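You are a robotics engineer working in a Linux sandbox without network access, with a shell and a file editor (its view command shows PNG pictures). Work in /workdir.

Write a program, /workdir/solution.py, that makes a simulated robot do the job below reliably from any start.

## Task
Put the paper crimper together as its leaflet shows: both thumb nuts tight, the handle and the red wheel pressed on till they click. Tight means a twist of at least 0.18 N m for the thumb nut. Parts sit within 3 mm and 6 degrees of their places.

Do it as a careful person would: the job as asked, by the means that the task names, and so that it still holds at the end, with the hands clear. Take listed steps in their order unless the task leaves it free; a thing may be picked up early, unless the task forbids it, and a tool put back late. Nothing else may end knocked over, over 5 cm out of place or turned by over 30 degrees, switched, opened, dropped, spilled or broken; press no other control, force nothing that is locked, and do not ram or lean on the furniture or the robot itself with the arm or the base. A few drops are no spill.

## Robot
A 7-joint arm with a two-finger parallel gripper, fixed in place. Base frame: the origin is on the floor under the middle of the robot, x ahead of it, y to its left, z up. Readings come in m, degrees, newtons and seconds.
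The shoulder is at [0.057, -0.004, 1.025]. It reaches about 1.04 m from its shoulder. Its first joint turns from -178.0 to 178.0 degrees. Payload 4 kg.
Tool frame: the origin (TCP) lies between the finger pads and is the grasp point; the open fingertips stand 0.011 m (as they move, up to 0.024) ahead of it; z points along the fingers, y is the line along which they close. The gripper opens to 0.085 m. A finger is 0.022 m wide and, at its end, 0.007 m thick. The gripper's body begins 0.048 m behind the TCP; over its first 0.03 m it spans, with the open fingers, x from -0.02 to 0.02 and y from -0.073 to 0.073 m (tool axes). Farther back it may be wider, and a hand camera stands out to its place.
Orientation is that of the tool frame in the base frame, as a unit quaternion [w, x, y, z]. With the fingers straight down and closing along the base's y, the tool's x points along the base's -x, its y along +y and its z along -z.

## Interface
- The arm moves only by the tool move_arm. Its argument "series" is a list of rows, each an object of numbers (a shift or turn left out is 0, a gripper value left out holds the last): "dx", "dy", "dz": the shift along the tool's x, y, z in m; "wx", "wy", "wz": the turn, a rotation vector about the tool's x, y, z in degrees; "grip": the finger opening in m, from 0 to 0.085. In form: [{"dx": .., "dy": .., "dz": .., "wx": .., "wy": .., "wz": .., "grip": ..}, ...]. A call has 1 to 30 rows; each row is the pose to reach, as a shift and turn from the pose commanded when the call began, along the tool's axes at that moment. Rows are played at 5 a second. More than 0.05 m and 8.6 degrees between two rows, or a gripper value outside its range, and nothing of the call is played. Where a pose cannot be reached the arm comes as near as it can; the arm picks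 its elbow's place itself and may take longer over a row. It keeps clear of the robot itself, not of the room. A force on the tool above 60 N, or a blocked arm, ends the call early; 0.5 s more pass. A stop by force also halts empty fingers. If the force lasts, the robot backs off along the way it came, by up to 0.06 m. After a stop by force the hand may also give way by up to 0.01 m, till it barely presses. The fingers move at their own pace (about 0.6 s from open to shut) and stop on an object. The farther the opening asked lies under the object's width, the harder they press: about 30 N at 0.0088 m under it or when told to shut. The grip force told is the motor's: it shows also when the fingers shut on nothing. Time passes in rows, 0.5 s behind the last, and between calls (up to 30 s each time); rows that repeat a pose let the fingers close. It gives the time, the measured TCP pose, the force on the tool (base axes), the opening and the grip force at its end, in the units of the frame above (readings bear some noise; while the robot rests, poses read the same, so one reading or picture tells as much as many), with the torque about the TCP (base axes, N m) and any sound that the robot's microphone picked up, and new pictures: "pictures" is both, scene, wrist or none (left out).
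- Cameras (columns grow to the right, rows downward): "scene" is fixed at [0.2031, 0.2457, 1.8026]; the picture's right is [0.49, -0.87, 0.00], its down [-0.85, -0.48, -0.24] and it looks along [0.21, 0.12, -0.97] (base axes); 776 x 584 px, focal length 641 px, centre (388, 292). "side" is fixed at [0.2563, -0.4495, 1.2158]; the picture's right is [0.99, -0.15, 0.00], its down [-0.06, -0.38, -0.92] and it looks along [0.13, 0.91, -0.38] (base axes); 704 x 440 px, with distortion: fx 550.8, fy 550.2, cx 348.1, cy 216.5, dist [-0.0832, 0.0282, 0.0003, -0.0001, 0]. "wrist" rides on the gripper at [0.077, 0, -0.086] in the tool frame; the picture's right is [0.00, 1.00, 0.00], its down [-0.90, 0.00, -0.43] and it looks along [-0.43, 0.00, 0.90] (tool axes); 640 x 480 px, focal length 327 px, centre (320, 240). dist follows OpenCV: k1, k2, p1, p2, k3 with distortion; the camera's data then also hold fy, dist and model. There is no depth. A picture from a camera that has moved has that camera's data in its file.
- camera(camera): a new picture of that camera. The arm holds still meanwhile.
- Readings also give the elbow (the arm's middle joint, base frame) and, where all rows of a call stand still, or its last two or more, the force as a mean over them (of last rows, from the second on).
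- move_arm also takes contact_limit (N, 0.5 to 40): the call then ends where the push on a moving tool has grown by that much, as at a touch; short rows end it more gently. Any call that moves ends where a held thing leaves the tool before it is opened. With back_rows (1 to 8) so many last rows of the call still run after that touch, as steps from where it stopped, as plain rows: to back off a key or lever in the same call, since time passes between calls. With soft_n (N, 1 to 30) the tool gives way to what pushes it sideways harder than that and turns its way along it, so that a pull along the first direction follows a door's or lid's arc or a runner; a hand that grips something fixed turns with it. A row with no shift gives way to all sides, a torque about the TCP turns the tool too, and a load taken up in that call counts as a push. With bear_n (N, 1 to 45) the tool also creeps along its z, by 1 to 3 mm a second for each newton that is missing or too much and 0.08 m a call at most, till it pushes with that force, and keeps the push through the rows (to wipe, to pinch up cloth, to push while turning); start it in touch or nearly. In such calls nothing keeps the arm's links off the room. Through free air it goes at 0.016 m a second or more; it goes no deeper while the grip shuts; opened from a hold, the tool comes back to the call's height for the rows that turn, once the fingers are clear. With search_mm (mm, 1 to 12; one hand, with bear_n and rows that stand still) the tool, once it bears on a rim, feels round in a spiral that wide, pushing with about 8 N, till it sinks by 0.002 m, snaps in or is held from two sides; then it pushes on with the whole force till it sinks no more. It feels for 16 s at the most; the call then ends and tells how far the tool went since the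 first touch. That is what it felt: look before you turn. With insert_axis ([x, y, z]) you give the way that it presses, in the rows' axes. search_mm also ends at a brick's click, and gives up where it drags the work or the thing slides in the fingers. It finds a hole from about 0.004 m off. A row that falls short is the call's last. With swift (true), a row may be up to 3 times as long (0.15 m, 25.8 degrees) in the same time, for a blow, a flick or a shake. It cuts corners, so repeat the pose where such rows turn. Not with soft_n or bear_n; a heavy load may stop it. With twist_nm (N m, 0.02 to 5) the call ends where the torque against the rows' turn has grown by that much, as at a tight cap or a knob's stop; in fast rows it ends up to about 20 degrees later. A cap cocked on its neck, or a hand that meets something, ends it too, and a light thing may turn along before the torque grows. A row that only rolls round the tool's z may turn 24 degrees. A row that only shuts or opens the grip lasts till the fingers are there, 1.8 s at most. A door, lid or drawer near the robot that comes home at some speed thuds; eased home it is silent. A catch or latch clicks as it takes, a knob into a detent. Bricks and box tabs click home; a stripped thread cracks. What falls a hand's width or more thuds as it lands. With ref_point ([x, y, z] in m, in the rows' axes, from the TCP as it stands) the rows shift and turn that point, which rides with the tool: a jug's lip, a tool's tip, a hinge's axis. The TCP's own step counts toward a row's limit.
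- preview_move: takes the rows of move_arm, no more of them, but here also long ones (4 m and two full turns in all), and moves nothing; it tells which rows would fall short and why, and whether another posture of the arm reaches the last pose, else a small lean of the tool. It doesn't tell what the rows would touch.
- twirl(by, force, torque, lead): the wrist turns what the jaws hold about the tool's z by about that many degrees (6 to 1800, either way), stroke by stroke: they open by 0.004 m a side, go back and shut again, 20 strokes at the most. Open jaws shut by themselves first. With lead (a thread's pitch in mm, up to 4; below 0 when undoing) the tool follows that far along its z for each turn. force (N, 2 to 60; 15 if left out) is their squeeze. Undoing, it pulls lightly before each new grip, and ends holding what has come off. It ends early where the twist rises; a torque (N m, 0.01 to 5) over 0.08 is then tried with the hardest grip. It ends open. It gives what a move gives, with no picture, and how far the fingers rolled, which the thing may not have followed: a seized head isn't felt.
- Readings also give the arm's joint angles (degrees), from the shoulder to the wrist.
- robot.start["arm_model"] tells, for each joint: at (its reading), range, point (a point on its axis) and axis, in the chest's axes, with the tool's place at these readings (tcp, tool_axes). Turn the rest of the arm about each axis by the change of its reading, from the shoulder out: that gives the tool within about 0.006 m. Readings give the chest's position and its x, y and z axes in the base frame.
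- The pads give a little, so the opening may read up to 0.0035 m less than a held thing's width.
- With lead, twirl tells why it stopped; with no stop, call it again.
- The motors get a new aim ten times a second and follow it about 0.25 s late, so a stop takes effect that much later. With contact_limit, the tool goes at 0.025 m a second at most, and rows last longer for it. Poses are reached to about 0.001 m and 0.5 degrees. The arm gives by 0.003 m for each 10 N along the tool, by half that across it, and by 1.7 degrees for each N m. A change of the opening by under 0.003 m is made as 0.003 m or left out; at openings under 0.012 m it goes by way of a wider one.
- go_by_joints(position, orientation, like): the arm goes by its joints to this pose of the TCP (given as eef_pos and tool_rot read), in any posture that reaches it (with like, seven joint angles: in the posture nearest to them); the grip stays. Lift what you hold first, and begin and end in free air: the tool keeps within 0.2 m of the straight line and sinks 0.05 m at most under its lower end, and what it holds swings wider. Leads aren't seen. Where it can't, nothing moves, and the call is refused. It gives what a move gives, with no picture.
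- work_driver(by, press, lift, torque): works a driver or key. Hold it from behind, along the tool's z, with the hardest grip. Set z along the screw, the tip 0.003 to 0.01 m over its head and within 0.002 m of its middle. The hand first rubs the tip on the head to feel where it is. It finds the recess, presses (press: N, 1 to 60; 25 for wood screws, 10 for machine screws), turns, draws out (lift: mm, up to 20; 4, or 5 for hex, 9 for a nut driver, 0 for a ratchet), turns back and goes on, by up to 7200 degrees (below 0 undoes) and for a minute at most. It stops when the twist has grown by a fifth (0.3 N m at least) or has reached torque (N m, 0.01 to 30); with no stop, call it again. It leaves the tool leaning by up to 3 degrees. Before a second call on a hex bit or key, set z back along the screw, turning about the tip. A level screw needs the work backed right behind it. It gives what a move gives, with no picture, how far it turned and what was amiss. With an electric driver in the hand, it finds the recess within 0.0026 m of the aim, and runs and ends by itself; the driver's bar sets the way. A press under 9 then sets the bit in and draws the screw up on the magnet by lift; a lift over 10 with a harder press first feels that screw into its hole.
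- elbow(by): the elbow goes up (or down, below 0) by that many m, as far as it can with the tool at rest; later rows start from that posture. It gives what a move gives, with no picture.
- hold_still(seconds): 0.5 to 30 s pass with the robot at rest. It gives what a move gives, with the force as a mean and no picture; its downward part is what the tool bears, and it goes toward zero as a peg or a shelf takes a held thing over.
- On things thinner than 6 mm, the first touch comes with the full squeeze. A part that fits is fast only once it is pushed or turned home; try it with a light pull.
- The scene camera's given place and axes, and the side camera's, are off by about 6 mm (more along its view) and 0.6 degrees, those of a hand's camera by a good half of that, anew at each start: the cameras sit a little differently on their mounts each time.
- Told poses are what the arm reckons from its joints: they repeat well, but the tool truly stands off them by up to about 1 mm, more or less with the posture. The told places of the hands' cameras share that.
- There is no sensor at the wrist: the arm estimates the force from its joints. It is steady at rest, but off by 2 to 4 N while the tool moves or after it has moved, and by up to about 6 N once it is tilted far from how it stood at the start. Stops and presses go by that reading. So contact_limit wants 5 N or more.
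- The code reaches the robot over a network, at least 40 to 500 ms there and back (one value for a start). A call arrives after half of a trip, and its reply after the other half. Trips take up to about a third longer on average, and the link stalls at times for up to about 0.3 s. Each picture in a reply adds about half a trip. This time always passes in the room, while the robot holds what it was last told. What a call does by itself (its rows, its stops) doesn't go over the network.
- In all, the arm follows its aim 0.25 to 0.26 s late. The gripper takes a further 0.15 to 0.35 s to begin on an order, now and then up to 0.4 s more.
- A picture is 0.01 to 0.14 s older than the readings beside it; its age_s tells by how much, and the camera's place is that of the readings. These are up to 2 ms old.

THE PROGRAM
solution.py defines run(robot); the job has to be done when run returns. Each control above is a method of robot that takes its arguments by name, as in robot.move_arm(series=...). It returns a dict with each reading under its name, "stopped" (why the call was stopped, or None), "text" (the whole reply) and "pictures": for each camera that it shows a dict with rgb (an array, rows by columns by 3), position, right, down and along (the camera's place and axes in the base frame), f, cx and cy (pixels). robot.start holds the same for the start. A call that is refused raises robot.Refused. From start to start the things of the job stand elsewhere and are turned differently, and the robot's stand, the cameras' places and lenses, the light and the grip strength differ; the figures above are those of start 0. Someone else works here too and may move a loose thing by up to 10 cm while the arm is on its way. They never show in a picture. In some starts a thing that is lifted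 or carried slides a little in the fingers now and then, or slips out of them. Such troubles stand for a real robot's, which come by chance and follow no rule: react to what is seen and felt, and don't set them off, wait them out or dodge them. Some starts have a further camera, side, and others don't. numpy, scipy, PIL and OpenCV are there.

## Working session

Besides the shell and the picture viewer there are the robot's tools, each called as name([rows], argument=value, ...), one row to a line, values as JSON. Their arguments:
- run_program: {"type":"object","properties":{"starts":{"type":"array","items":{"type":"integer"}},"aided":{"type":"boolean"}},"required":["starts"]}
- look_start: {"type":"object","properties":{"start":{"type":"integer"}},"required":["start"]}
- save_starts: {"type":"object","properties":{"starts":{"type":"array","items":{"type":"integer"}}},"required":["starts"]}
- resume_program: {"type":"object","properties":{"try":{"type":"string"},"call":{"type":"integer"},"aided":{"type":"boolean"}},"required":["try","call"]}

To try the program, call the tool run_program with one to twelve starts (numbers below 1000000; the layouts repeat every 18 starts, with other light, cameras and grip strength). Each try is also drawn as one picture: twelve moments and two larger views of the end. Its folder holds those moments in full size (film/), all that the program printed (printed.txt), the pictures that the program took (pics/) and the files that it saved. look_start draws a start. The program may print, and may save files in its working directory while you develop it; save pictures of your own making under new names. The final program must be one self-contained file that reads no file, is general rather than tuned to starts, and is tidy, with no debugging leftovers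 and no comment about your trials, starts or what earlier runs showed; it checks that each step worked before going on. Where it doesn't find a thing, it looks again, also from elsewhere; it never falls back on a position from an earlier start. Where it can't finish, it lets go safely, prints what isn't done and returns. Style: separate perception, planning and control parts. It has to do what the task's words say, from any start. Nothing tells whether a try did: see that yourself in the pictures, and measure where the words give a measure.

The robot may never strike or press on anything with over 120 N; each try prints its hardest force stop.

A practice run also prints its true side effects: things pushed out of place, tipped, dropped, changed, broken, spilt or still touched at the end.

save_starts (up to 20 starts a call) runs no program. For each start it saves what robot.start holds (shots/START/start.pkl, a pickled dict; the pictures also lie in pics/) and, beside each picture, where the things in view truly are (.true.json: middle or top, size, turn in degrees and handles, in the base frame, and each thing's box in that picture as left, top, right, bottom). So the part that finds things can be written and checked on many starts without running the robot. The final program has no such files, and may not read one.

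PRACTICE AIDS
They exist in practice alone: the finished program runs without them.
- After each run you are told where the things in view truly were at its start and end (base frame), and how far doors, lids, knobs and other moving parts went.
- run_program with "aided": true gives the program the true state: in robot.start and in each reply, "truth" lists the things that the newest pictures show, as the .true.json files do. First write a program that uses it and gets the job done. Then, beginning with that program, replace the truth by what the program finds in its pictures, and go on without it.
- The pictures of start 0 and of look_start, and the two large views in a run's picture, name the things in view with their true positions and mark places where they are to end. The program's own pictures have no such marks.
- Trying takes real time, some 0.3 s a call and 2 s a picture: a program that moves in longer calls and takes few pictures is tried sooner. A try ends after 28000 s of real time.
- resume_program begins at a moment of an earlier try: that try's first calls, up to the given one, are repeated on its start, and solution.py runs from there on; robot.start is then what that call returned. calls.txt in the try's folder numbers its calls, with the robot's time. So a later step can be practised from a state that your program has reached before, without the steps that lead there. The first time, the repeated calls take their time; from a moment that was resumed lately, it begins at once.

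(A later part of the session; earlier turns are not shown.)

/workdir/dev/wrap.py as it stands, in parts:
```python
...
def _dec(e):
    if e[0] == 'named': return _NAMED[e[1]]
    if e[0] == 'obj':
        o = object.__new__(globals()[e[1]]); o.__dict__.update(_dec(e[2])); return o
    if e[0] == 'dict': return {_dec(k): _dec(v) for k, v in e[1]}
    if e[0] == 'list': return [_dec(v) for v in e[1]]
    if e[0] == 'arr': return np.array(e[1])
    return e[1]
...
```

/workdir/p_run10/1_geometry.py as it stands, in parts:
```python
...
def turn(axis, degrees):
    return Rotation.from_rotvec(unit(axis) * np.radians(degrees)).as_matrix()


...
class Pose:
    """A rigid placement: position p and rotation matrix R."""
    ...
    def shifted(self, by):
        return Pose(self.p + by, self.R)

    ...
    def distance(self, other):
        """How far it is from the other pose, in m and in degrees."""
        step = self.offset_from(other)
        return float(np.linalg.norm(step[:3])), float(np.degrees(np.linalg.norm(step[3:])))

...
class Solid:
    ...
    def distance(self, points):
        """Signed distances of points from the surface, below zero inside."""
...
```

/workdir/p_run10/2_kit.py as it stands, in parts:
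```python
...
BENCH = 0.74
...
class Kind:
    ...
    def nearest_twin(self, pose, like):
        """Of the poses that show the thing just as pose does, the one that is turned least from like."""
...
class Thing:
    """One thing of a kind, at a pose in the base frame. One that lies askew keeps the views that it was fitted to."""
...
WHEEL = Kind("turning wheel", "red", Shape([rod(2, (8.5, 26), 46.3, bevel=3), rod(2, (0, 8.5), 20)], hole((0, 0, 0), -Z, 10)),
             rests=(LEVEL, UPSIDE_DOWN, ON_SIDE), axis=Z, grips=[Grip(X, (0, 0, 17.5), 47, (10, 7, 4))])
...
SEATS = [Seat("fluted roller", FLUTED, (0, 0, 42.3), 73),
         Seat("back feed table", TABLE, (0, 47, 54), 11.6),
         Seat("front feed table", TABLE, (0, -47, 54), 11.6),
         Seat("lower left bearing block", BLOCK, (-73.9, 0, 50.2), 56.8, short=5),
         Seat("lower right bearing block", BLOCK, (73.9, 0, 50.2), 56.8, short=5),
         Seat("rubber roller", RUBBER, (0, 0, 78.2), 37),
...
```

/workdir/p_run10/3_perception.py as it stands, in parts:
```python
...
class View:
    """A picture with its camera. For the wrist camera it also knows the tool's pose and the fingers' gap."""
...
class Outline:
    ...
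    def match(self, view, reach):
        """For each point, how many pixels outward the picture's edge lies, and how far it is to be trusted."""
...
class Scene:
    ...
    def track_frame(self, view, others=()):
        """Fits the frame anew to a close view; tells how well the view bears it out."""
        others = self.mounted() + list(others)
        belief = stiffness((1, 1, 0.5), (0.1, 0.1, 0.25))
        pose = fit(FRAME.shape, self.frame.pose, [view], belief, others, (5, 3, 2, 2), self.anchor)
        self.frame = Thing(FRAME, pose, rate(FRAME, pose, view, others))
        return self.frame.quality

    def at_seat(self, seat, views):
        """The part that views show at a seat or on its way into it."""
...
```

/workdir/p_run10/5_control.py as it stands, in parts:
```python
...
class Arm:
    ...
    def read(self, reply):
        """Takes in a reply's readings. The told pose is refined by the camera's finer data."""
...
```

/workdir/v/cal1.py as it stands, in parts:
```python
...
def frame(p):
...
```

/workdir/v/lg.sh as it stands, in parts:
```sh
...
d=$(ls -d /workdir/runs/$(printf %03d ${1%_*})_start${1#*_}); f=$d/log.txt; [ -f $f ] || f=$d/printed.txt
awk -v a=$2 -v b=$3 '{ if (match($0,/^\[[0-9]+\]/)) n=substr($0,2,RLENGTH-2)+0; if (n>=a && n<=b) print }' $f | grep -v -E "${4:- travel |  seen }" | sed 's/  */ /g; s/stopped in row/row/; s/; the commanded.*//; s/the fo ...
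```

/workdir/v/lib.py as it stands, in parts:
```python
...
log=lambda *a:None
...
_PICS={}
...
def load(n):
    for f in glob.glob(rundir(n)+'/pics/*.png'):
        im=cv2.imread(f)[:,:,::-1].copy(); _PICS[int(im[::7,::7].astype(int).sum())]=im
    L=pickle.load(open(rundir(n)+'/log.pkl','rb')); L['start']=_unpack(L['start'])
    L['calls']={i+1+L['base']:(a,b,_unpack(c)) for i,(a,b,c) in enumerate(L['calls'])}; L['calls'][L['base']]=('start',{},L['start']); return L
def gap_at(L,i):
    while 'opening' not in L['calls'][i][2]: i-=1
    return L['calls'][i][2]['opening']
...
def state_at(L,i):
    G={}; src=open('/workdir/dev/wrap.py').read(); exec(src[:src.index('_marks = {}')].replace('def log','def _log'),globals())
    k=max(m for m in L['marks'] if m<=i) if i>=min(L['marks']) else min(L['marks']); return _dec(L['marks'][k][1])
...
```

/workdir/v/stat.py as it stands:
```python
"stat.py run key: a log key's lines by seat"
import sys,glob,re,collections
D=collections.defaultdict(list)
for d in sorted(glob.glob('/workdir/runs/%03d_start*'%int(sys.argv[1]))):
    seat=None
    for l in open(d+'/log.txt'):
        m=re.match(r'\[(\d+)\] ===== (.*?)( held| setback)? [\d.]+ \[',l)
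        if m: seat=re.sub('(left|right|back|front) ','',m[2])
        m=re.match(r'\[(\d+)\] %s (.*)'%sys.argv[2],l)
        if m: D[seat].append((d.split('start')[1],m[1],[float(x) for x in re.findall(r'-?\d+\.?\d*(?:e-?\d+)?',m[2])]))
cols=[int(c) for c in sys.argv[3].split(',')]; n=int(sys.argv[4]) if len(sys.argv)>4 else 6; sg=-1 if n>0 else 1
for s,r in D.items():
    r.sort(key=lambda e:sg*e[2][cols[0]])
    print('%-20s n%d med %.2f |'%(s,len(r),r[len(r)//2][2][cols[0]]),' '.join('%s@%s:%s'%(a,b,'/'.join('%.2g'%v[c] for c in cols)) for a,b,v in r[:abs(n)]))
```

View /workdir/v/a.png

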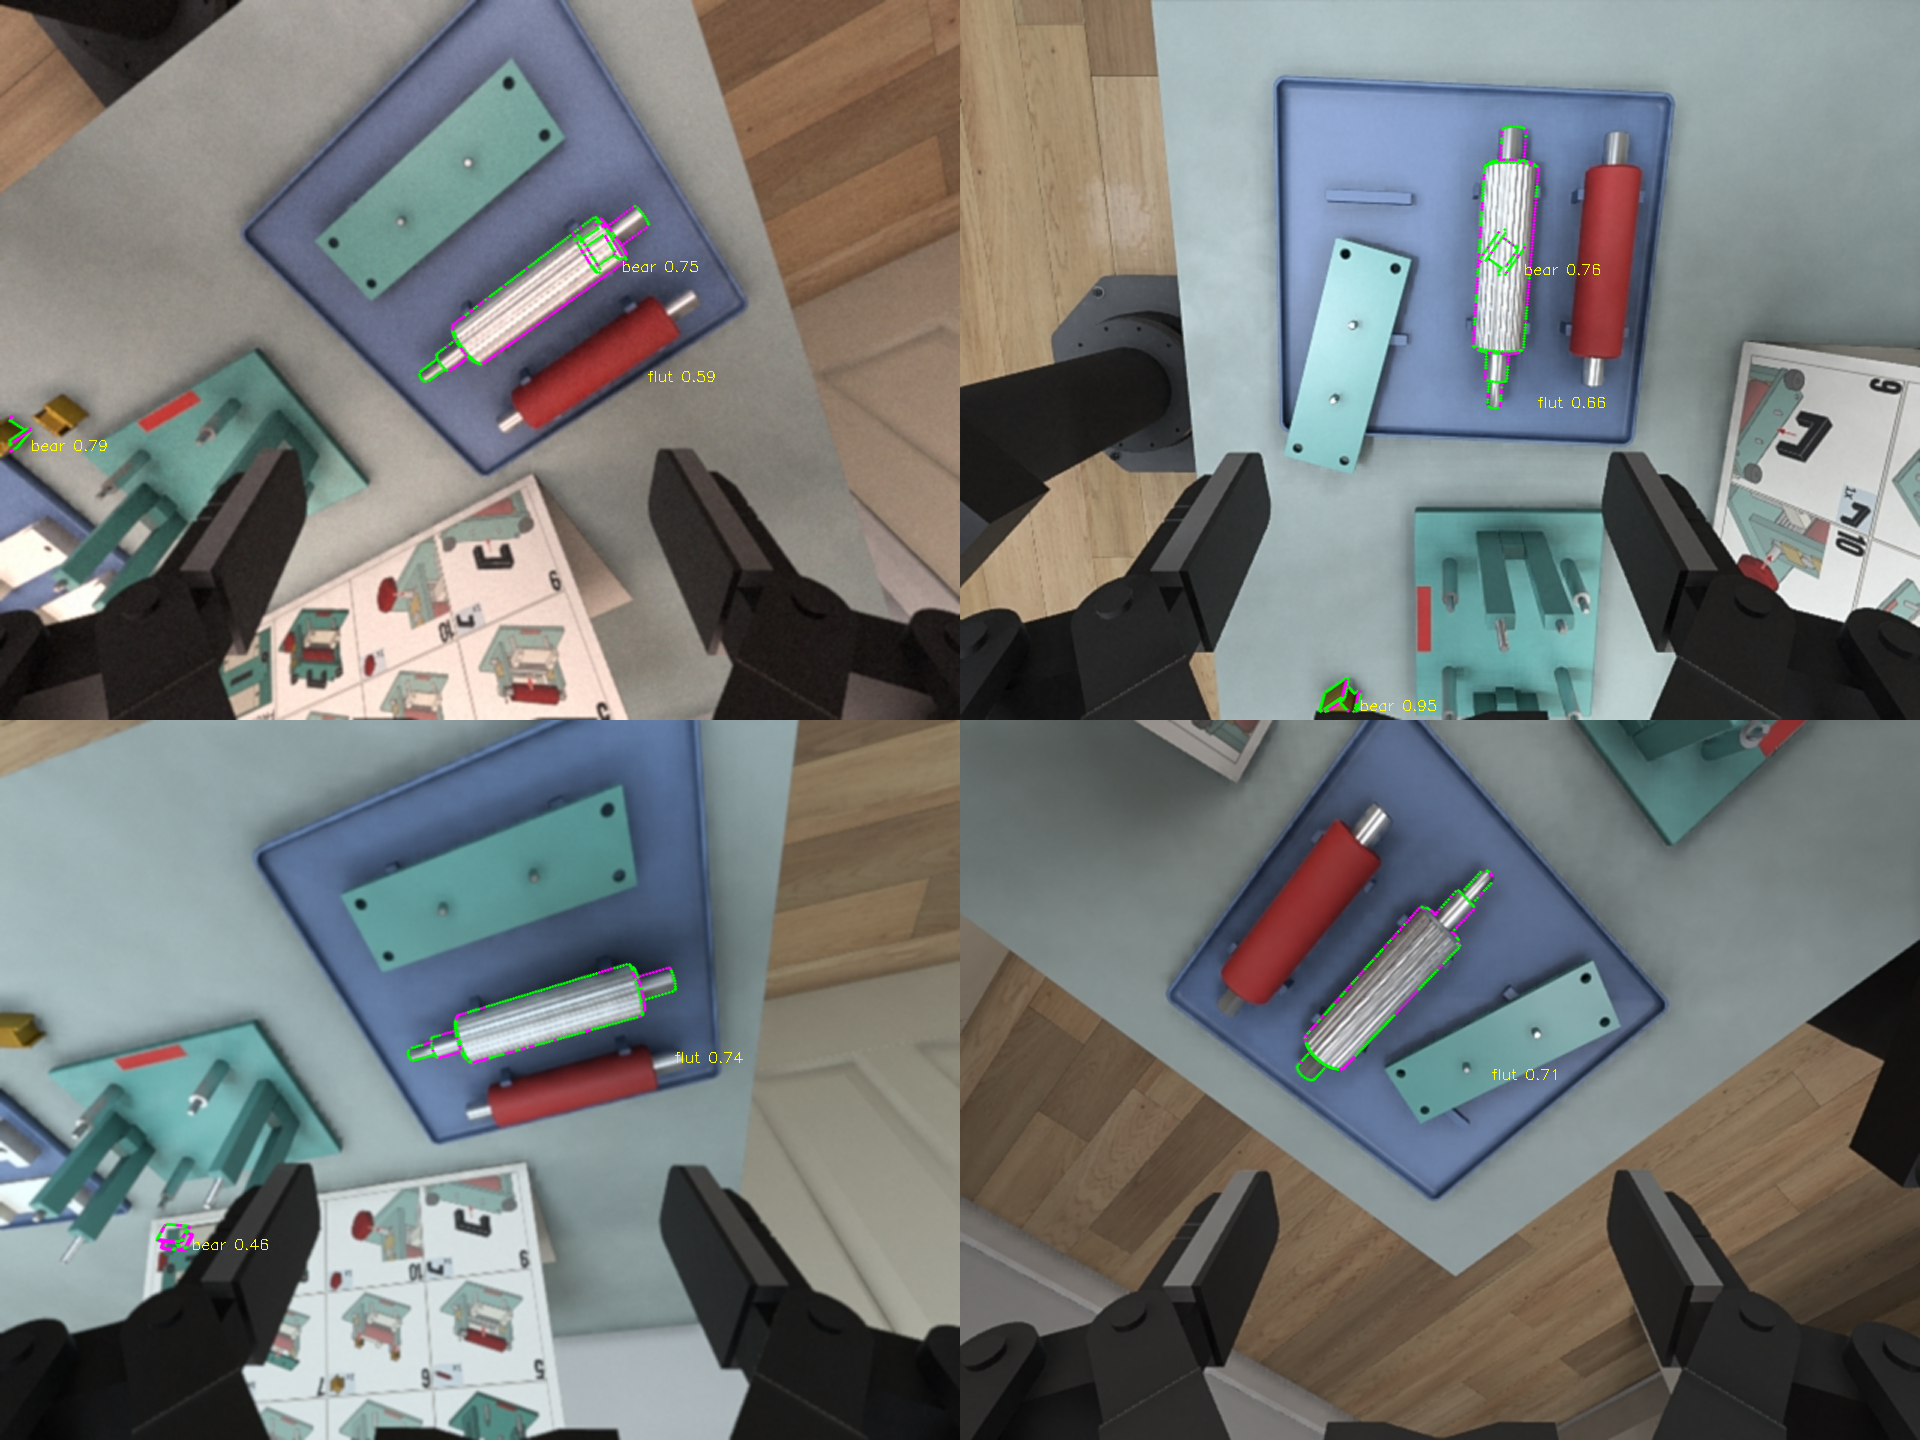

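```bash
cd /workdir && for s in 1 6 7 8 11 12 13 14 15 16 17 3; do echo "== $s"; awk '/===== carrying handle held/{p=1} /===== red wheel [0-9]/{p=0} p' runs/010_start$s/log.txt | grep -v -E ' travel |  seen | load ' | sed 's/  */ /g; s/stopped in row/row/; s/; the commanded.*//; s/the force on the tool changed by as much as was asked/touch/' | cut -c1-130 | grep -v =====; done
```

```text
== 1
[257] grasp 0.0923 True False lean 0.3747 0.036 0.07
[258] hover carrying handle [523.62 219.74 761.89] 0.927 0.0014 0.4414 0
[260] down [-0.23 -0.2 -0.08] [ 0.01 0.13 -0.15] 0.8798
[260] both [ 0.01 0.08 -0.11]
[261] closed 0.0699 36.4 [1.6 1.6 0.4]
[263] align [374.42 461.01 740.07] -44.8568 0.8883 [ -0.63 -0.01 -13.55] 0.3036 [ 0. -0.7 -2. ]
[264] align [374.57 461.02 739.92] -44.8467 0.8424 [-0.62 -0.09 -0.05] 0.1642 [ 1.6 0.2 -1.3]
[265] enter -0.2514 [-0.2 1. -1.4]
[265] entered 0.5623 [0.41 0.09 0. ]
[266] press 0.003 [-0.1 0.2 -0.5] [-1. -2.4 5.5] 0.0699
[267] press 0.006 [-0.1 0.2 -0.5] [-0.2 -2.7 8.3] 0.0699
[268] press 0.009 [-0.1 0.2 -0.6] [-1.1 -3.9 12.9] 0.0699
[269] press 0.012 [-0.1 0.3 -0.7] [-2.1 -5.2 17.7] 0.0699
[270] ! heard: snap
[270] press 0.015 [-0.2 0.3 -1.9] [-2.9 -6.1 20.3] 0.0699
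[272] seated 0.9966 0.6434 [-0.23 0.47 -0.29]
== 6
[135] grasp 0.1139 True False lean 0.2981 0.0697 0.07
[136] hover carrying handle [430.75 250.37 761.78] 0.9794 0.0015 0.22 0
[138] down [ 0.14 -0.02 -0.18] [-0. -0.14 -0.03] 0.9219
[138] both [-0.06 -0.01 -0.17]
[139] closed 0.0699 43.2 [-2. 1.4 -1.8]
[141] align [268.57 495.24 739.98] -45.1038 0.823 [ 2.73 0.73 -13.31] 0.5342 [-1.2 0.4 -2.5]
[142] align [268.72 495.16 739.76] -44.9991 0.8236 [-0.32 -0.03 -0.61] 0.233 [-2.1 -0.9 -0.8]
[143] enter -0.3872 [-2.9 0.1 0.9]
[143] entered 0.5423 [-0.29 0.05 -0. ]
[144] press 0.003 [-0.1 0. -0.7] [-0.2 -1.2 4.3] 0.0699
[145] press 0.006 [-0.1 0.1 -0.8] [-0.9 -2.8 9.5] 0.0699
[146] press 0.009 [ 0.1 0.2 -0.8] [-1.1 -3.9 14.3] 0.0699
[147] press 0.012 [ 0.2 0.4 -0.9] [-0.9 -4.7 18.8] 0.0699
[148] press 0.015 [ 0.2 0.4 -1. ] [-1.4 -6.1 22.1] 0.0699
[149] ! heard: snap
[149] press 0.018 [ 0. 0.4 -1.9] [-3. -8.6 26.4] 0.0699
[151] seated 0.9983 0.761 [-0.27 0.67 -0.16]
== 7
[153] grasp 9.2578 False False lean 30.0417 60.0 0.07
[154] hover carrying handle [519.97 289.07 750.71] 0.9605 0.0004 0.439 0
[156] down [ 0.43 -0.13 0.22] [-0.37 0.44 0.09] 0.9272
[156] both [-0.11 0.18 0.25]
[157] closed 0.07 34.8 [-0.4 0.3 0.9]
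[161] grasp 0.1021 True False lean 0.0993 0.0882 0.07
[162] hover carrying handle [520.33 287.8 761.75] 0.9049 0.002 0.1362 0
[164] down [0.79 0.52 0.53] [ 0.24 0.27 -0.22] 0.8873
[164] both [ 0.08 0.32 -0.4 ]
[165] closed 0.07 34.5 [-0.4 0.7 0. ]
[167] align [374.5 529.68 740.26] -44.9798 0.7792 [ 1.04 0.75 -13.99] 0.4769 [-0.1 -0.2 -1.4]
[168] align [374.02 529.78 740.51] -44.961 0.8615 [-0.68 0.4 0.7 ] 0.24 [-1.4 0.9 -0.3]
[169] STOP move_arm row 10: touch
[169] enter 5.5013 [ 0.5 0.6 -0.3]
[170] STOP move_arm row 3: it sank and bears again, or is held from two sides
[170] grope [-0.0005, -0.001, 0.0005] [0.4 0.6 0.4]
[170] entered 1.454 [-0.18 -1.17 0. ]
[171] press 0.003 [ 0.2 -0.2 -0.2] [-0.3 0.9 2.4] 0.07
[172] press 0.006 [ 0.3 -0.1 -0.5] [-1.2 -1.5 7. ] 0.07
[173] press 0.009 [ 0.6 0. -0.6] [-1.6 -0.7 9.4] 0.07
[174] press 0.012 [ 0.6 -0.1 -0.8] [-1.1 -1.5 13.3] 0.07
[175] press 0.015 [ 0.7 0. -1.4] [-2.2 -3.3 17.3] 0.07
[176] ! heard: snap
[176] press 0.018 [ 0.4 0.4 -1.8] [-3.6 -3.4 20. ] 0.07
[178] seated 0.9924 0.8448 [ 0.58 -0.54 0.16]
== 8
[168] STOP move_arm row 11: touch
[169] grasp 9.8523 True False lean 44.6789 45.0775 0.07
[170] hover carrying handle [458.62 310.86 751.19] 0.9454 0.0008 0.5139 0
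[172] down [-0.37 -0.28 0.38] [-0.41 0.16 0.3 ] 0.9446
[172] both [-0.37 0.14 0.41]
[173] closed 0.07 28.4 [-0.8 0.6 1.5]
[175] align [304.99 529.58 740.32] -44.1733 0.0 [ 2.75 -2.01 -15.26] 0.3666 [-2.7 0.8 -1.1]
[176] align [304.75 529.83 740.07] -44.2904 0.0 [-1. 0.08 0.45] 0.2371 [-0.8 2.8 0.1]
[177] enter -0.1486 [-1.6 1.1 0.3]
[177] entered 0.4729 [0.29 0.31 0. ]
[178] press 0.003 [ 0.1 0.3 -0.9] [-0.1 -0.5 3.1] 0.07
[179] press 0.006 [ 0.1 0.3 -1. ] [-0.9 -2.5 8.2] 0.07
[180] press 0.009 [ 0. 0.3 -1.1] [-1.4 -4.2 12.9] 0.07
[181] press 0.012 [ 0. 0.4 -1.3] [-1.9 -6.1 17.5] 0.07
[182] press 0.015 [ 0.2 0.2 -1.6] [-2.4 -5.6 21.4] 0.07
[183] press 0.018 [ 0.3 0.3 -1.8] [-3.6 -7.7 25.2] 0.07
[184] ! heard: snap
[184] press 0.021 [ 0.5 0.5 -4.6] [-2.2 -6.9 23.8] 0.07
[186] seated 0.9369 1.637 [0.95 1. 0.5 ]
== 11
[190] grasp 9.3635 False False lean 30.1797 60.0 0.07
[191] hover carrying handle [619.56 255.22 750.89] 0.9872 0.0012 0.1793 0
[193] down [ 0.35 -0.16 0.14] [-0.6 0.5 0.05] 0.9474
[193] both [-0.12 0.09 0.14]
[194] closed 0.0701 33.5 [-0.1 0. -1.2]
[197] STOP move_arm row 11: touch
[198] grasp 0.0787 True False lean 0.1948 0.0373 0.07
[199] hover carrying handle [619.12 256.15 761.82] 0.9777 0.0018 0.2164 0
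[201] down [ 0.39 -0.04 0.53] [-0.04 0.18 0.37] 0.9236
[201] both [-0.02 0.18 0.52]
[202] closed 0.0701 34.1 [-0.2 -0.2 -0.6]
[204] align [481.33 495.65 740.47] -45.0309 0.8583 [ -0.41 0.38 -13.75] 0.1561 [-0.9 -0.7 0.5]
[205] align [481.77 495.66 740.16] -45.1083 0.8144 [-0.67 -0.16 -0.8 ] 0.1713 [-0.2 -0.5 -0.5]
[206] STOP move_arm row 10: touch
[206] enter 5.1985 [-0.4 -1.2 -1.4]
[207] grope [0.0024, 0.0016, -0.0013] [-2.9 7.1 6.9]
[207] entered 4.3454 [ 1.97 1.46 -0. ]
[208] press 0.003 [ 0. 0. -0.1] [-0.7 -1. 3.8] 0.0704
[209] press 0.006 [ 0.1 0.1 -0.2] [-1.6 -2.3 7.5] 0.0704
[210] press 0.009 [ 0.2 0.2 -0.3] [-2.1 -3.7 11.4] 0.0704
[211] press 0.012 [ 0.2 0.2 -0.4] [-2.8 -3.4 15.1] 0.0704
[212] press 0.015 [ 0.5 0.7 -2.2] [-3.2 -5.4 16.4] 0.0704
[213] press 0.018 [ 0.8 0.6 -4.5] [-1.6 -4.1 16.2] 0.0707
[214] press 0.021 [ 0.8 0.6 -4.6] [-2.6 -5.5 20. ] 0.0707
[215] ! heard: snap
[215] press 0.024 [ 0.3 1. -5.6] [-3.3 -6.3 22.4] 0.0707
[217] ! heard: pop
[217] seated 0.9292 7.0857 [-0.1 -0.49 3.27]
== 12
[211] grasp 0.0703 True False lean 0.0876 0.073 0.07
[212] hover carrying handle [633.2 183.74 761.92] 0.9115 0.0016 0.164 0
[214] down [-0.44 0.46 0.14] [0.17 0.04 0.18] 0.8995
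[214] both [ 0.19 -0.02 0.28]
[215] closed 0.07 35.1 [-0.1 -1.8 0.8]
[217] align [516.55 460.95 740.17] -45.0575 0.9107 [ 0.16 0.32 -13.19] 0.2431 [ 2.3 -3.7 -1.2]
[218] align [516.6 461.14 739.8 ] -45.0217 0.9462 [ 0.27 0.23 -0.64] 0.3343 [ 1.4 -1.1 0.4]
[219] enter -0.6584 [ 0.4 -2.2 -1.4]
[219] entered 0.6598 [ 0.41 -0.35 -0. ]
[220] press 0.003 [ 0.2 0.2 -0.1] [-0.6 -0.8 3.2] 0.07
[221] press 0.006 [ 0.2 0.3 -0.1] [-1.9 -1.5 7.5] 0.07
[222] press 0.009 [ 0.2 0.3 -0.2] [-2.9 -2.5 11.5] 0.07
[223] press 0.012 [ 0.2 0.3 -0.2] [-3.7 -3.6 15.2] 0.07
[224] press 0.015 [ 0.2 0.3 -0.3] [-4.7 -4.9 19.4] 0.07
[225] press 0.018 [ 0.1 0.3 -0.4] [-3.7 -4.2 22. ] 0.07
[226] ! heard: snap
[226] press 0.021 [-0.3 0.4 -1.7] [-3.7 -6. 25.7] 0.07
[228] seated 0.9992 0.7934 [ 0.26 -0.08 0.58]
== 13
[173] align [375.34 461.02 740.19] -44.9604 0.8304 [ -0.52 0.8 -15.52] 0.1349 [ 0.4 -2. 1. ]
[174] align [375.26 461.15 740.46] -45.06 0.8779 [0.3 0.21 0.3 ] 0.1263 [ 0.6 -0.4 0.7]
[175] enter -1.3966 [ 0.4 -0.6 0.6]
[175] entered 0.1424 [-0.07 -0.01 0. ]
[176] press 0.003 [ 0.1 0.1 -0.2] [-0.1 -0.6 3.4] 0.0698
[177] press 0.006 [ 0.2 0.4 -0.3] [-0.8 -1.8 8.1] 0.0698
[178] press 0.009 [ 0.2 0.4 -0.3] [-1.7 -3.3 13. ] 0.0698
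[179] press 0.012 [ 0.2 0.4 -0.4] [-2.7 -4.8 17.9] 0.0698
[180] press 0.015 [ 0.1 0.5 -0.7] [-3.9 -6.4 22.3] 0.0698
[181] ! heard: snap
[181] press 0.018 [ 0.2 0.1 -1.5] [-4.5 -7.3 25.3] 0.0698
[183] seated 0.9933 0.6334 [ 0.35 -0.1 0.29]
== 14
[145] grasp 9.2225 False False lean 30.2297 60.0 0.07
[146] hover carrying handle [525.61 289.01 750.88] 0.9384 0.0007 0.3569 0
[148] down [-0.23 0.3 -0.26] [ 0.27 -0.37 0.05] 0.9781
[148] both [-0.07 -0. -0.09]
[149] closed 0.0701 35.4 [-0.6 1.2 -2.1]
[153] grasp 0.1002 True False lean 0.2781 0.0577 0.07
[154] hover carrying handle [525.58 287.82 761.7 ] 0.9075 0.0019 0.2914 0
[156] down [ 0.03 -0.05 0.35] [ 0.15 -0.2 0.12] 0.8626
[156] both [ 0.02 -0.08 -0.06]
[157] closed 0.0701 35.9 [0.1 1.6 0.8]
[159] align [375.85 529.47 740.01] -43.7045 0.8485 [ 1.18 0.53 -14.63] 0.1293 [-0.1 -0.6 -1.1]
[160] align [375.66 529.59 740.12] -43.7181 0.7728 [-0.29 0.5 0.13] 0.4371 [ 0.1 1.2 -0.5]
[161] enter -1.2301 [-0.3 0.8 -0.9]
[161] entered 0.4751 [ 0.38 -0.21 0. ]
[162] press 0.003 [ 0.1 0.3 -0.2] [-0.5 -1.7 4.1] 0.0701
[163] press 0.006 [ 0.1 0.3 -0.2] [-1.3 -2.5 7.1] 0.0701
[164] press 0.009 [ 0.1 0.3 -0.3] [-1.6 -3.7 11.4] 0.0701
[165] press 0.012 [ 0.1 0.3 -0.3] [-2.5 -5.1 15.4] 0.0701
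[166] press 0.015 [ 0.1 0.3 -0.4] [-3. -6.4 19.6] 0.0701
[167] press 0.018 [ 0.1 0.3 -0.5] [-4. -7.5 23.4] 0.0701
[168] ! heard: snap
[168] press 0.021 [ 0. -0.2 -1.5] [-2.9 -8.5 26.1] 0.0701
[170] seated 0.991 0.9363 [ 0.6 -0.61 0.36]
== 15
[171] align [304.23 460.66 740.26] -44.9506 0.8231 [ -0.41 -2.32 -15.11] 0.633 [ 0.2 -1.1 -0.7]
[172] align [304.5 460.62 740.23] -44.9431 0.8264 [ 0.25 -0.18 0.09] 0.415 [ 0.5 2.6 -0.9]
[173] enter -0.1873 [0.2 2.2 0.1]
[173] entered 0.6046 [-0.36 -0.33 -0. ]
[174] press 0.003 [ 0.1 0.1 -0.3] [-0.2 -1. 4.3] 0.0699
[175] press 0.006 [ 0.1 0.1 -0.5] [-0.9 -2.5 9.8] 0.0699
[176] press 0.009 [ 0.3 0.4 -0.7] [-1.4 -4. 14.8] 0.0699
[177] press 0.012 [ 0.4 0.5 -0.8] [-2.1 -5. 18. ] 0.0699
[178] press 0.015 [ 0.5 0.6 -1.1] [-2.8 -6.4 22.8] 0.0699
[179] ! heard: snap
[179] press 0.018 [ 0.5 0. -2.6] [-3.2 -6.9 25.5] 0.0699
[181] seated 1.0 0.8536 [ 0.4 -0.47 0.4 ]
== 16
[176] align [305.31 460.65 739.42] -45.1592 0.7511 [ -0.94 -0.23 -15.04] 0.1896 [-0.3 -0.5 -0.6]
[177] align [305.35 460.51 739.22] -45.046 0.8565 [-0.3 -0.25 -0.1 ] 0.4297 [0.8 0.4 0.9]
[178] enter -1.0027 [-2.5 -1.6 1.2]
[178] entered 1.5344 [-0.71 -1.04 0. ]
[179] press 0.003 [-0.1 0.3 -1. ] [-0.9 -0.5 2.1] 0.0698
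[180] press 0.006 [-0.1 0.3 -1.1] [-1.7 -1.9 7.3] 0.0698
[181] press 0.009 [-0.1 0.3 -1.1] [-2.2 -2.9 10.5] 0.0698
[182] press 0.012 [-0.1 0.3 -1.2] [-2.7 -4.3 15.7] 0.0698
[183] press 0.015 [-0.1 0.4 -1.3] [-3.6 -5.9 20.6] 0.0698
[184] ! heard: snap
[184] press 0.018 [-0.3 0.3 -2.6] [-5. -7.9 24.6] 0.0698
[186] seated 0.9858 1.0998 [-0.82 -0.26 -0.29]
== 17
[149] STOP move_arm row 11: touch
[150] grasp 0.0895 True False lean 0.5965 0.0631 0.07
[151] hover carrying handle [556.13 106.04 762. ] 0.939 0.0009 0.6302 0
[153] down [-0.6 -0.23 0.68] [0.09 0.1 0.01] 0.9411
[153] both [ 0.06 -0.01 -0.12]
[154] closed 0.07 33.9 [-0.1 2.5 -0.5]
[156] align [411.41 354.22 740.41] -45.1571 0.8124 [ 0.67 -1.15 -9.99] 0.7596 [1.9 0. 1.3]
[157] align [411.92 354.36 740.06] -45.2711 0.9049 [-0.2 -0.17 -0.72] 0.164 [1.1 1.4 2.2]
[158] enter -0.675 [1.4 1.3 1.7]
[158] entered 0.5175 [-0.31 -0.35 -0. ]
[159] press 0.003 [ 0.1 0.1 -0.2] [-0.6 -0.5 4.7] 0.07
[160] press 0.006 [ 0.2 0.2 -0.3] [-1.6 -1.9 10.3] 0.07
[161] press 0.009 [ 0.3 0.2 -0.4] [-2.6 -3.2 15.4] 0.07
[162] press 0.012 [ 0.3 0.2 -0.5] [-4. -4.7 20.6] 0.07
[163] ! heard: snap
[163] press 0.015 [ 0.6 -0.2 -1.8] [-5.3 -6. 24.4] 0.07
[165] seated 0.9907 0.8093 [ 0.28 -0.51 0.38]
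== 3
[145] grasp 0.0839 True False lean 0.0909 0.0252 0.07
[146] hover carrying handle [ 502.19 -239.64 762.37] 0.9713 0.0011 0.2701 0
[148] down [ 0.17 -0.48 0.52] [0.09 0.17 0.03] 0.9371
[148] both [ 0.01 0.05 -0.06]
[149] closed 0.0701 40.1 [ 0.1 -0.3 1.5]
[151] align [490.23 9.47 740.36] -90.1743 0.8563 [ 2.37 -2.46 -13.48] 0.391 [ 0.8 -2.2 2.6]
[152] align [490.58 9.72 740.39] -90.0616 0.8581 [-1.08 0.89 -0.3 ] 0.5973 [ 0.2 -1.1 0.5]
[153] align [490.85 9.82 740.19] -90.0868 0.8775 [-0.44 -0.29 -0.7 ] 0.3379 [ 1.1 -0.6 0.4]
[154] enter -0.8034 [ 0.2 -0.7 3.7]
[154] entered 0.3175 [0.11 0.08 0. ]
[155] press 0.003 [ 0.1 0. -0.1] [-1.2 -0.1 4.7] 0.0701
[156] press 0.006 [ 0.4 0. -0.2] [-2.7 -0.2 10.6] 0.0701
[157] press 0.009 [ 0.4 0. -0.4] [-2.6 -0.5 15.9] 0.0701
[158] ! heard: snap
[158] press 0.012 [-0.1 0. -1.2] [-5.7 0.3 21.3] 0.0701
[160] seated 0.9999 1.4949 [0.18 0.33 1.41]
```

```bash
cd /workdir && for s in 1 6 7 8 11 12 13 14 15 16 17 3; do awk -v s=$s '/=====/{name=$3" "$4" "$5} / enter /{e=$3} / grope /{g=$0; sub(/.*grope /,"",g); getline; while ($0 !~ /entered|SETBACK/) getline; print s, name, "| short",e,"|", g, "|", $0}' runs/010_start$s/log.txt; done | sed 's/  */ /g' | cut -c1-150; cat v/t14.py | head -40; grep -h -A1 "heard" runs/010_start11/log.txt | head -5; python3 - <<'E'
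exec(open('/workdir/v/lib.py').read())
L=load('10_11'); print(L['calls'][217][2]['text'][:900]); print([k for k in L['calls'][217][2]])
E
```

```text
1 right thumb nut | short 6.6185 | [-0.0006, -0.0004, -0.0062] [-0.6 -0.4 -1.5] | [240] entered 0.7972 [-0.75 -0.09 0.22]
6 rubber roller held | short 6.928 | [-0.0004, 0.0001, -0.0061] [-1.1 -0.4 -4. ] | [63] entered 0.7759 [-0.37 -0.06 0.02]
6 left thumb nut | short 5.1867 | [-0.0003, -0.0004, -0.0005] [-0.1 0.8 7.3] | [101] entered 1.0822 [-0.61 -1.2 0. ]
7 fluted roller held | short 7.573 | [-0.0008, 0.0, -0.0051] [-1.2 -0.1 -1.5] | [17] entered 2.5768 [-0.84 -0.22 2.18]
7 lower left bearing | short 49.4037 | [-0.0004, -0.0001, -0.0552] [-1.3 -0.8 1.7] | [45] entered 0.9616 [-0.71 -0.21 -0.5 ]
7 right thumb nut | short 6.3775 | [-0.0007, -0.0005, -0.0062] [-1.1 -0.6 0.5] | [136] entered 1.154 [-0.99 -0.14 0. ]
7 carrying handle held | short 5.5013 | [-0.0005, -0.001, 0.0005] [0.4 0.6 0.4] | [170] entered 1.454 [-0.18 -1.17 0. ]
8 fluted roller held | short 8.5158 | [-0.0001, 0.0001, -0.0006] [2.1 1.5 2.2] | [17] entered 2.591 [-0.46 0.22 0.57]
8 upper right bearing | short 13.4394 | [-0.0003, -0.0006, -0.0001] [0.2 1.3 7.4] | [116] entered 0.7919 [ 0.16 -0.91 0. ]
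11 carrying handle held | short 5.1985 | [0.0024, 0.0016, -0.0013] [-2.9 7.1 6.9] | [207] entered 4.3454 [ 1.97 1.46 -0. ]
12 lower left bearing | short 22.8751 | [0.0, -0.0001, -0.0276] [ 0.2 -2.7 -0.8] | [104] entered 0.972 [-0.49 -0.46 -0.63]
12 lower right bearing | short 49.4062 | [-0.0002, -0.001, -0.0002] [ 0.2 -1.5 0.5] | [114] entered 1.2224 [-0.34 -1.43 -0. ]
12 upper right bearing | short 12.6743 | [-0.0006, -0.0005, -0.0185] [-0.1 -1.4 1.6] | [151] entered 1.2078 [-0.77 -0.75 -0.63]
14 fluted roller held | short 9.3458 | [0.0001, 0.0, -0.001] [-1.5 0.4 3.4] | [16] entered 3.5578 [ 0.02 -0.04 1.43]
14 lower right bearing | short 50.617 | [-0.0006, -0.0007, 0.0002] [-0.3 1.2 -0.2] | [64] entered 0.9817 [-0.68 -0.91 0. ]
14 upper right bearing | short 13.5123 | [0.0002, -0.0002, -0.0188] [0.3 0. 0.4] | [92] entered 0.4437 [-0.2 0.18 -0.29]
16 left thumb nut | short 5.6349 | [0.0002, -0.0008, -0.007] [ 0.3 -1. 0.2] | [141] entered 0.8343 [ 0.22 -0.46 -0. ]
16 right thumb nut | short 5.6223 | [-0.0012, -0.0018, -0.0069] [0.1 1.2 1.4] | [160] entered 2.0161 [-1.48 -1.4 -0. ]
17 rubber roller held | short 32.9149 | [-0.0011, -0.0008, -0.0311] [ 0.7 1.8 -2.9] | [69] entered 2.8043 [-1.23 -0.75 1.66]
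17 upper right bearing | short 13.5714 | [-0.0007, -0.0015, -0.0193] [0.2 2.5 0.1] | [97] entered 2.0083 [-1.02 -1.74 -0.43]
17 right thumb nut | short 7.0913 | [-0.0014, -0.0019, -0.0069] [1.3 2.6 1. ] | [133] entered 1.5208 [-1.08 -1.16 -0. ]
"errors at the last align before the first enter, in the tool frame (aided runs)"
exec(open('/workdir/v/lib.py').read())
import re,collections
D=collections.defaultdict(list); SE={s.name:s for s in SEATS}
for d in sorted(glob.glob('/workdir/runs/%03d_start*'%int(sys.argv[1]))):
    L=pickle.load(open(d+'/log.pkl','rb')); lines=open(d+'/log.txt').read().split('\n'); last=None; done=set()
    for k,l in enumerate(lines):
        m=re.match(r'\[(\d+)\] ===== (.*?) held [\d.]+ \[',l)
        if m: seat=SE[m[2]]; last=None
        m=re.match(r'\[(\d+)\] align \[(.*?)\] (\S+) \S+ \[(.*?)\]',l)
        if m: last=m
        if ' enter ' in l and last and seat not in done:
            done.add(seat); i=int(last[1]); r=L['calls'][i-1][2]; w,x,y,z=r['tool_rot']; R=Rotation.from_quat([x,y,z,w]).as_matrix()
            fe=Pose(np.array(last[2].split(),float)*1e-3,turn(Z,float(last[3]))); corr=np.array(last[4].split(),float)*1e-3
            T=r['truth']; f=[t for t in T if t['name']=='crimper frame']; 
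            if not f: continue
            ft=Pose(f[0]['centre'][:2]+[BENCH],turn(Z,f[0]['yaw'])); c=seat.pose.shifted(-(seat.travel+.005)*seat.way)@seat.kind.shape.centre
            p=[np.array(t['centre']) for t in T if t['name']==seat.kind.name]; 
            if not p: continue
            p=min(p,key=lambda q:np.linalg.norm(q-ft@c))
            D[re.sub('(left|right|back|front) ','',seat.name)].append(np.r_[(p+corr-ft@c)@R,(fe@c-ft@c)@R,(fe@c-corr-p)@R]*1e3)
for s,v in D.items():
    v=np.array(v); m,sd=v.mean(0).round(1),v.std(0).round(1); print('%-20s n%d miss'%(s,len(v)),m[:3],sd[:3],'frame',m[3:6],sd[3:6],'load',m[6:],sd[6:])
[215]   ! heard: snap
[215] press 0.024 [ 0.3  1.  -5.6] [-3.3 -6.3 22.4] 0.0707
[217]   ! heard: pop
[217] seated 0.9292 7.0857 [-0.1  -0.49  3.27]
--
clock: 1090.1
eef_pos: [0.4867, 0.4899, 0.9077]
tool_rot: [0.001, 0.908, 0.419, 0.009]
contact_force: [0.1, -1.7, -1.1]
ft_torque: [0.17, -0.01, -0.15]
opening: 0.0784
grasp_force: 0.1
joint angles: [46.1, 53.5, -8.3, 47.8, 7.3, 78.2, -2.9]
elbow: [0.2981, 0.239, 1.2758]
joints allow a turn about the tool's z of: [190.0, -190.0]
chest position: [-0.0, -0.0001, 1.0247]
chest axes: [[1.0, 0.0, 0.0], [0.0, 1.0, 0.0], [0.0, 0.0, 1.0]]
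heard: pop
['stopped', 'text', 'clock', 'eef_pos', 'tool_rot', 'contact_force', 'ft_torque', 'opening', 'grasp_force', 'joint angles', 'elbow', "joints allow a turn about the tool's z of", 'chest position', 'chest axes', 'heard', 'truth', 'pictures']
```

```bash
cd /workdir && cat > v/t17.py <<'E'
"aim error with the tracked frame, the anchor, and their mean"
exec(open('/workdir/v/lib.py').read())
import re,collections
SE={s.name:s for s in SEATS}; rows=[]
for d in sorted(glob.glob('/workdir/runs/%03d_start*'%int(sys.argv[1]))):
    L=pickle.load(open(d+'/log.pkl','rb')); lines=open(d+'/log.txt').read().split('\n'); last=None; done=set()
    for k,l in enumerate(lines):
        m=re.match(r'\[(\d+)\] frame \[(.*?)\] (\S+)',l)
        if m: anchor=Pose(np.r_[np.array(m[2].split(),float)[:2]*1e-3,BENCH],turn(Z,float(m[3])))
        m=re.match(r'\[(\d+)\] ===== (.*?) held [\d.]+ \[',l)
        if m: seat=SE[m[2]]; last=None
        m=re.match(r'\[(\d+)\] align \[(.*?)\] (\S+) \S+ \[(.*?)\]',l)
        if m: last=m
        if ' enter ' in l and last and seat not in done:
            done.add(seat); i=int(last[1]); r=L['calls'][i-1][2]; w,x,y,z=r['tool_rot']; R=Rotation.from_quat([x,y,z,w]).as_matrix()
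            fe=Pose(np.array(last[2].split(),float)*1e-3,turn(Z,float(last[3]))); corr=np.array(last[4].split(),float)*1e-3
            T=r['truth']; f=[t for t in T if t['name']=='crimper frame']; 
            if not f or seat.kind is WHEEL: continue
            ft=Pose(f[0]['centre'][:2]+[BENCH],turn(Z,f[0]['yaw'])); c=seat.pose.shifted(-(seat.travel+.005)*seat.way)@seat.kind.shape.centre
            p=[np.array(t['centre']) for t in T if t['name']==seat.kind.name]; 
            if not p: continue
            p=min(p,key=lambda q:np.linalg.norm(q-ft@c)); miss=p+corr-ft@c; da=anchor@c-fe@c
            missed=float(l.split('enter ')[1].split()[0])>3
            rows.append(np.r_[(miss@R)[:2],(da@R)[:2],missed,np.linalg.norm(da)]*[1e3,1e3,1e3,1e3,1,1e3])
v=np.array(rows); print(len(v),'anchor-tracked dist',np.percentile(v[:,5],[50,75,90,95,100]))
for w in (0,.3,.5,.7,1):
    e=v[:,:2]+w*v[:,2:4]*(v[:,5:6]<2); print(w,e.mean(0),e.std(0),'rms',np.sqrt((e**2).sum(1).mean()),'missed ones',e[v[:,4]>0].mean(0),'others',e[v[:,4]==0].mean(0),'>1mm',(np.abs(e).max(1)>1).mean())
print(v[v[:,4]>0])
E
OMP_NUM_THREADS=1 python3 v/t17.py 10
```

```text
144 anchor-tracked dist [0.78 1.12 1.36 1.64 1.92]
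0 [0.09 0.05] [0.75 0.44] rms 0.8698186453838537 missed ones [0.61 0.34] others [ 0. -0.] >1mm 0.2013888888888889
0.3 [-0.05 -0.  ] [0.66 0.41] rms 0.7816496134681922 missed ones [0.38 0.28] others [-0.12 -0.05] >1mm 0.14583333333333334
0.5 [-0.14 -0.04] [0.63 0.41] rms 0.7658951187066453 missed ones [0.23 0.23] others [-0.2  -0.08] >1mm 0.1527777777777778
0.7 [-0.23 -0.07] [0.62 0.42] rms 0.7876342488193826 missed ones [0.08 0.19] others [-0.28 -0.12] >1mm 0.1388888888888889
1 [-0.37 -0.12] [0.64 0.47] rms 0.8832120102518699 missed ones [-0.14  0.13] others [-0.4  -0.16] >1mm 0.2013888888888889
[[ 0.61  0.52 -0.61 -0.38  1.    0.73]
 [ 0.12  0.35 -1.33  0.8   1.    1.57]
 [ 0.54 -0.38 -0.98 -0.15  1.    1.19]
 [ 0.37  0.25 -1.21 -0.16  1.    1.24]
 [ 0.7   0.17 -1.06 -0.22  1.    1.44]
 [ 0.41  0.7  -0.18 -0.12  1.    0.22]
 [ 1.05  1.31 -1.5  -0.67  1.    1.77]
 [ 0.52  0.51 -1.33 -0.73  1.    1.71]
 [ 0.96  0.22 -0.65  0.14  1.    0.84]
 [ 1.43  0.33 -1.23 -0.32  1.    1.64]
 [-0.67  1.16  0.08 -1.23  1.    1.34]
 [ 1.4   0.39 -0.87 -0.39  1.    0.96]
 [ 1.19  0.39 -0.74 -0.31  1.    0.8 ]
 [ 0.6   0.27 -0.43 -0.5   1.    0.76]
 [ 1.02  0.24 -0.45 -0.02  1.    0.45]
 [-0.01  0.28 -0.19 -0.12  1.    0.23]
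 [ 0.66 -0.28 -0.96 -0.27  1.    1.  ]
 [ 1.04  0.01 -1.26 -0.07  1.    1.26]
 [ 0.49 -0.06 -0.33  0.05  1.    0.61]
 [ 0.21  0.92 -0.26 -0.14  1.    0.3 ]
 [ 0.12 -0.11 -0.3   0.32  1.    0.47]]
```

```bash
cd /workdir && cat > v/t18.py <<'E'
"replays the seat checks: centre offset and angle"
exec(open('/workdir/v/lib.py').read())
import re,collections
SE={s.name:s for s in SEATS}; D=collections.defaultdict(list)
for d in sorted(glob.glob('/workdir/runs/%03d_start*'%int(sys.argv[1]))):
    n='%d_%s'%(int(sys.argv[1]),d.split('start')[1]); L=load(n); prev=None
    for l in open(d+'/log.txt'):
        m=re.match(r'\[(\d+)\] ===== (.*?) held [\d.]+ \[',l)
        if m: seat=SE[m[2]]; at=int(m[1]); prev=None
        m=re.match(r'\[(\d+)\] seated ',l)
        if m:
            i=int(m[1]); st,a=_dec(L['marks'][at][1]) if '_dec' in globals() else state_at(L,at); sc=st['scene']
            idx=[i] if prev is None else [j for j in range(prev+1,i+1) if 'wrist' in (L['calls'][j][2].get('pictures') or {})][-2:]
            V=[View(L['calls'][j][2]['pictures']['wrist'],a['mount'],gap_at(L,j)) for j in idx]
            sc.track_frame(V[-1],[Thing(seat.kind,sc.frame.pose@seat.pose)]); t=sc.at_seat(seat,V); home=Thing(seat.kind,sc.frame.pose@seat.pose)
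            off=(t.centre-home.centre)*1e3; ang=seat.kind.nearest_twin(t.pose,home.pose).distance(home.pose)[1]
            D[re.sub('(left|right|back|front) ','',seat.name)].append((n,i,len(V),t.quality,np.linalg.norm(off),off[2],ang)); prev=i
    _PICS.clear()
for k,v in D.items():
    a=np.array([x[3:] for x in v]); print('%-22s n%d q min %.2f  off med %.1f  ang med %.1f'%(k,len(v),a[:,0].min(),np.median(a[:,1]),np.median(a[:,3])),[(x[0],x[1],x[2],round(x[3],2),round(float(x[4]),1),round(float(x[5]),1),round(x[6],1)) for x in v if x[4]>2.2 or x[6]>3.5 or x[3]<.5 or x[2]>1])
E
OMP_NUM_THREADS=1 python3 v/t18.py 10
```

```text
fluted roller          n13 q min 0.75  off med 0.7  ang med 0.2 [('10_12', 53, 2, 0.88, 0.7, 0.5, 0.6)]
feed table             n24 q min 0.89  off med 0.5  ang med 0.4 []
lower bearing block    n24 q min 0.58  off med 0.8  ang med 1.8 [('10_14', 44, 1, 0.8, 2.4, 2.4, 3.1)]
rubber roller          n19 q min 0.77  off med 1.2  ang med 0.6 [('10_1', 132, 1, 0.84, 2.6, 2.6, 1.2), ('10_1', 134, 2, 0.8, 1.9, 1.8, 1.0), ('10_11', 64, 2, 0.81, 0.8, 0.7, 1.8), ('10_11', 79, 1, 0.9, 2.8, 2.8, 1.3), ('10_11', 81, 2, 0.84, 1.1, 1.1, 1.8), ('10_11', 95, 1, 0.87, 2.9, 2.9, 1.3), ('10_11', 97, 2, 0.84, 1.3, 1.2, 1.7)]
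upper bearing block    n24 q min 0.73  off med 0.6  ang med 1.9 []
bridge plate           n12 q min 0.88  off med 1.2  ang med 0.3 []
thumb nut              n24 q min 0.72  off med 0.8  ang med 0.5 []
carrying handle        n12 q min 0.93  off med 0.8  ang med 0.3 [('10_11', 217, 1, 0.93, 3.6, 3.2, 5.6)]
red wheel              n12 q min 0.75  off med 0.7  ang med 1.1 [('10_11', 230, 1, 0.79, 2.5, -0.2, 3.3)]
```

```bash
cd /workdir && python3 v/stat.py 10 entered 0 2>&1 | cut -c1-200; for s in 1 12 11; do grep -E "SETBACK|heard: (thud|pop)" runs/010_start$s/log.txt | cut -c1-100; done
```

```text
fluted roller        n12 med 1.82 | 14@16:3.6 16@46:3.3 13@48:3 6@15:2.8 8@17:2.6 7@17:2.6
feed table           n25 med 0.71 | 17@35:7.7 17@39:1.6 8@35:1.4 17@26:1.3 12@94:1.3 16@55:1.1
lower bearing block  n24 med 0.65 | 12@114:1.2 14@43:1.1 14@64:0.98 12@104:0.97 3@54:0.97 7@45:0.96
rubber roller        n15 med 1.72 | 8@65:3.3 17@69:2.8 1@131:2.8 11@78:2.3 7@63:1.9 12@124:1.9
upper bearing block  n24 med 0.46 | 17@97:2 1@204:1.4 12@151:1.2 15@112:1.1 16@121:1.1 3@82:0.98
bridge plate         n12 med 1.48 | 11@146:2 8@125:1.7 15@130:1.6 17@106:1.6 12@160:1.6 3@100:1.6
thumb nut            n24 med 0.89 | 15@139:2.3 16@160:2 17@133:1.5 3@110:1.5 15@156:1.4 13@141:1.3
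carrying handle      n12 med 0.54 | 11@207:4.3 16@178:1.5 7@170:1.5 12@219:0.66 15@173:0.6 1@265:0.56
red wheel            n12 med 0.44 | 3@170:0.73 14@180:0.72 13@191:0.58 7@186:0.49 17@173:0.49 8@195:0.45
[6] SETBACK it wasn't found [ 528.52  248.01 1005.38]
[53] SETBACK the feed table left the fingers [501.33 316.94 816.19]
[76] SETBACK the feed table left the fingers [551.52 366.95 799.4 ]
[106] SETBACK it isn't between the fingers [515.88 213.24 776.75]
[134] SETBACK it doesn't sit right [382.26 444.92 945.5 ]
[142] SETBACK it can't be gripped [380.74 445.57 946.52]
[167] SETBACK it can't be gripped [322.22 513.04 909.65]
[180] SETBACK the bearing block left the fingers [355.12 326.55 793.33]
[7] SETBACK it wasn't found [ 662.33  182.56 1000.9 ]
[65] SETBACK it isn't between the fingers [686.52 358.8  777.94]
[78] SETBACK the feed table left the fingers [724.49 291.86 808.31]
[134] SETBACK it can't be gripped [464.21 513.05 909.39]
[64] SETBACK it doesn't sit right [487.12 478.86 946.23]
[81] SETBACK it doesn't sit right [486.96 478.74 945.57]
[97] SETBACK it doesn't sit right [487.39 478.01 946.88]
[120] SETBACK it can't be gripped [429.19 547.73 911.43]
[217]   ! heard: pop
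```

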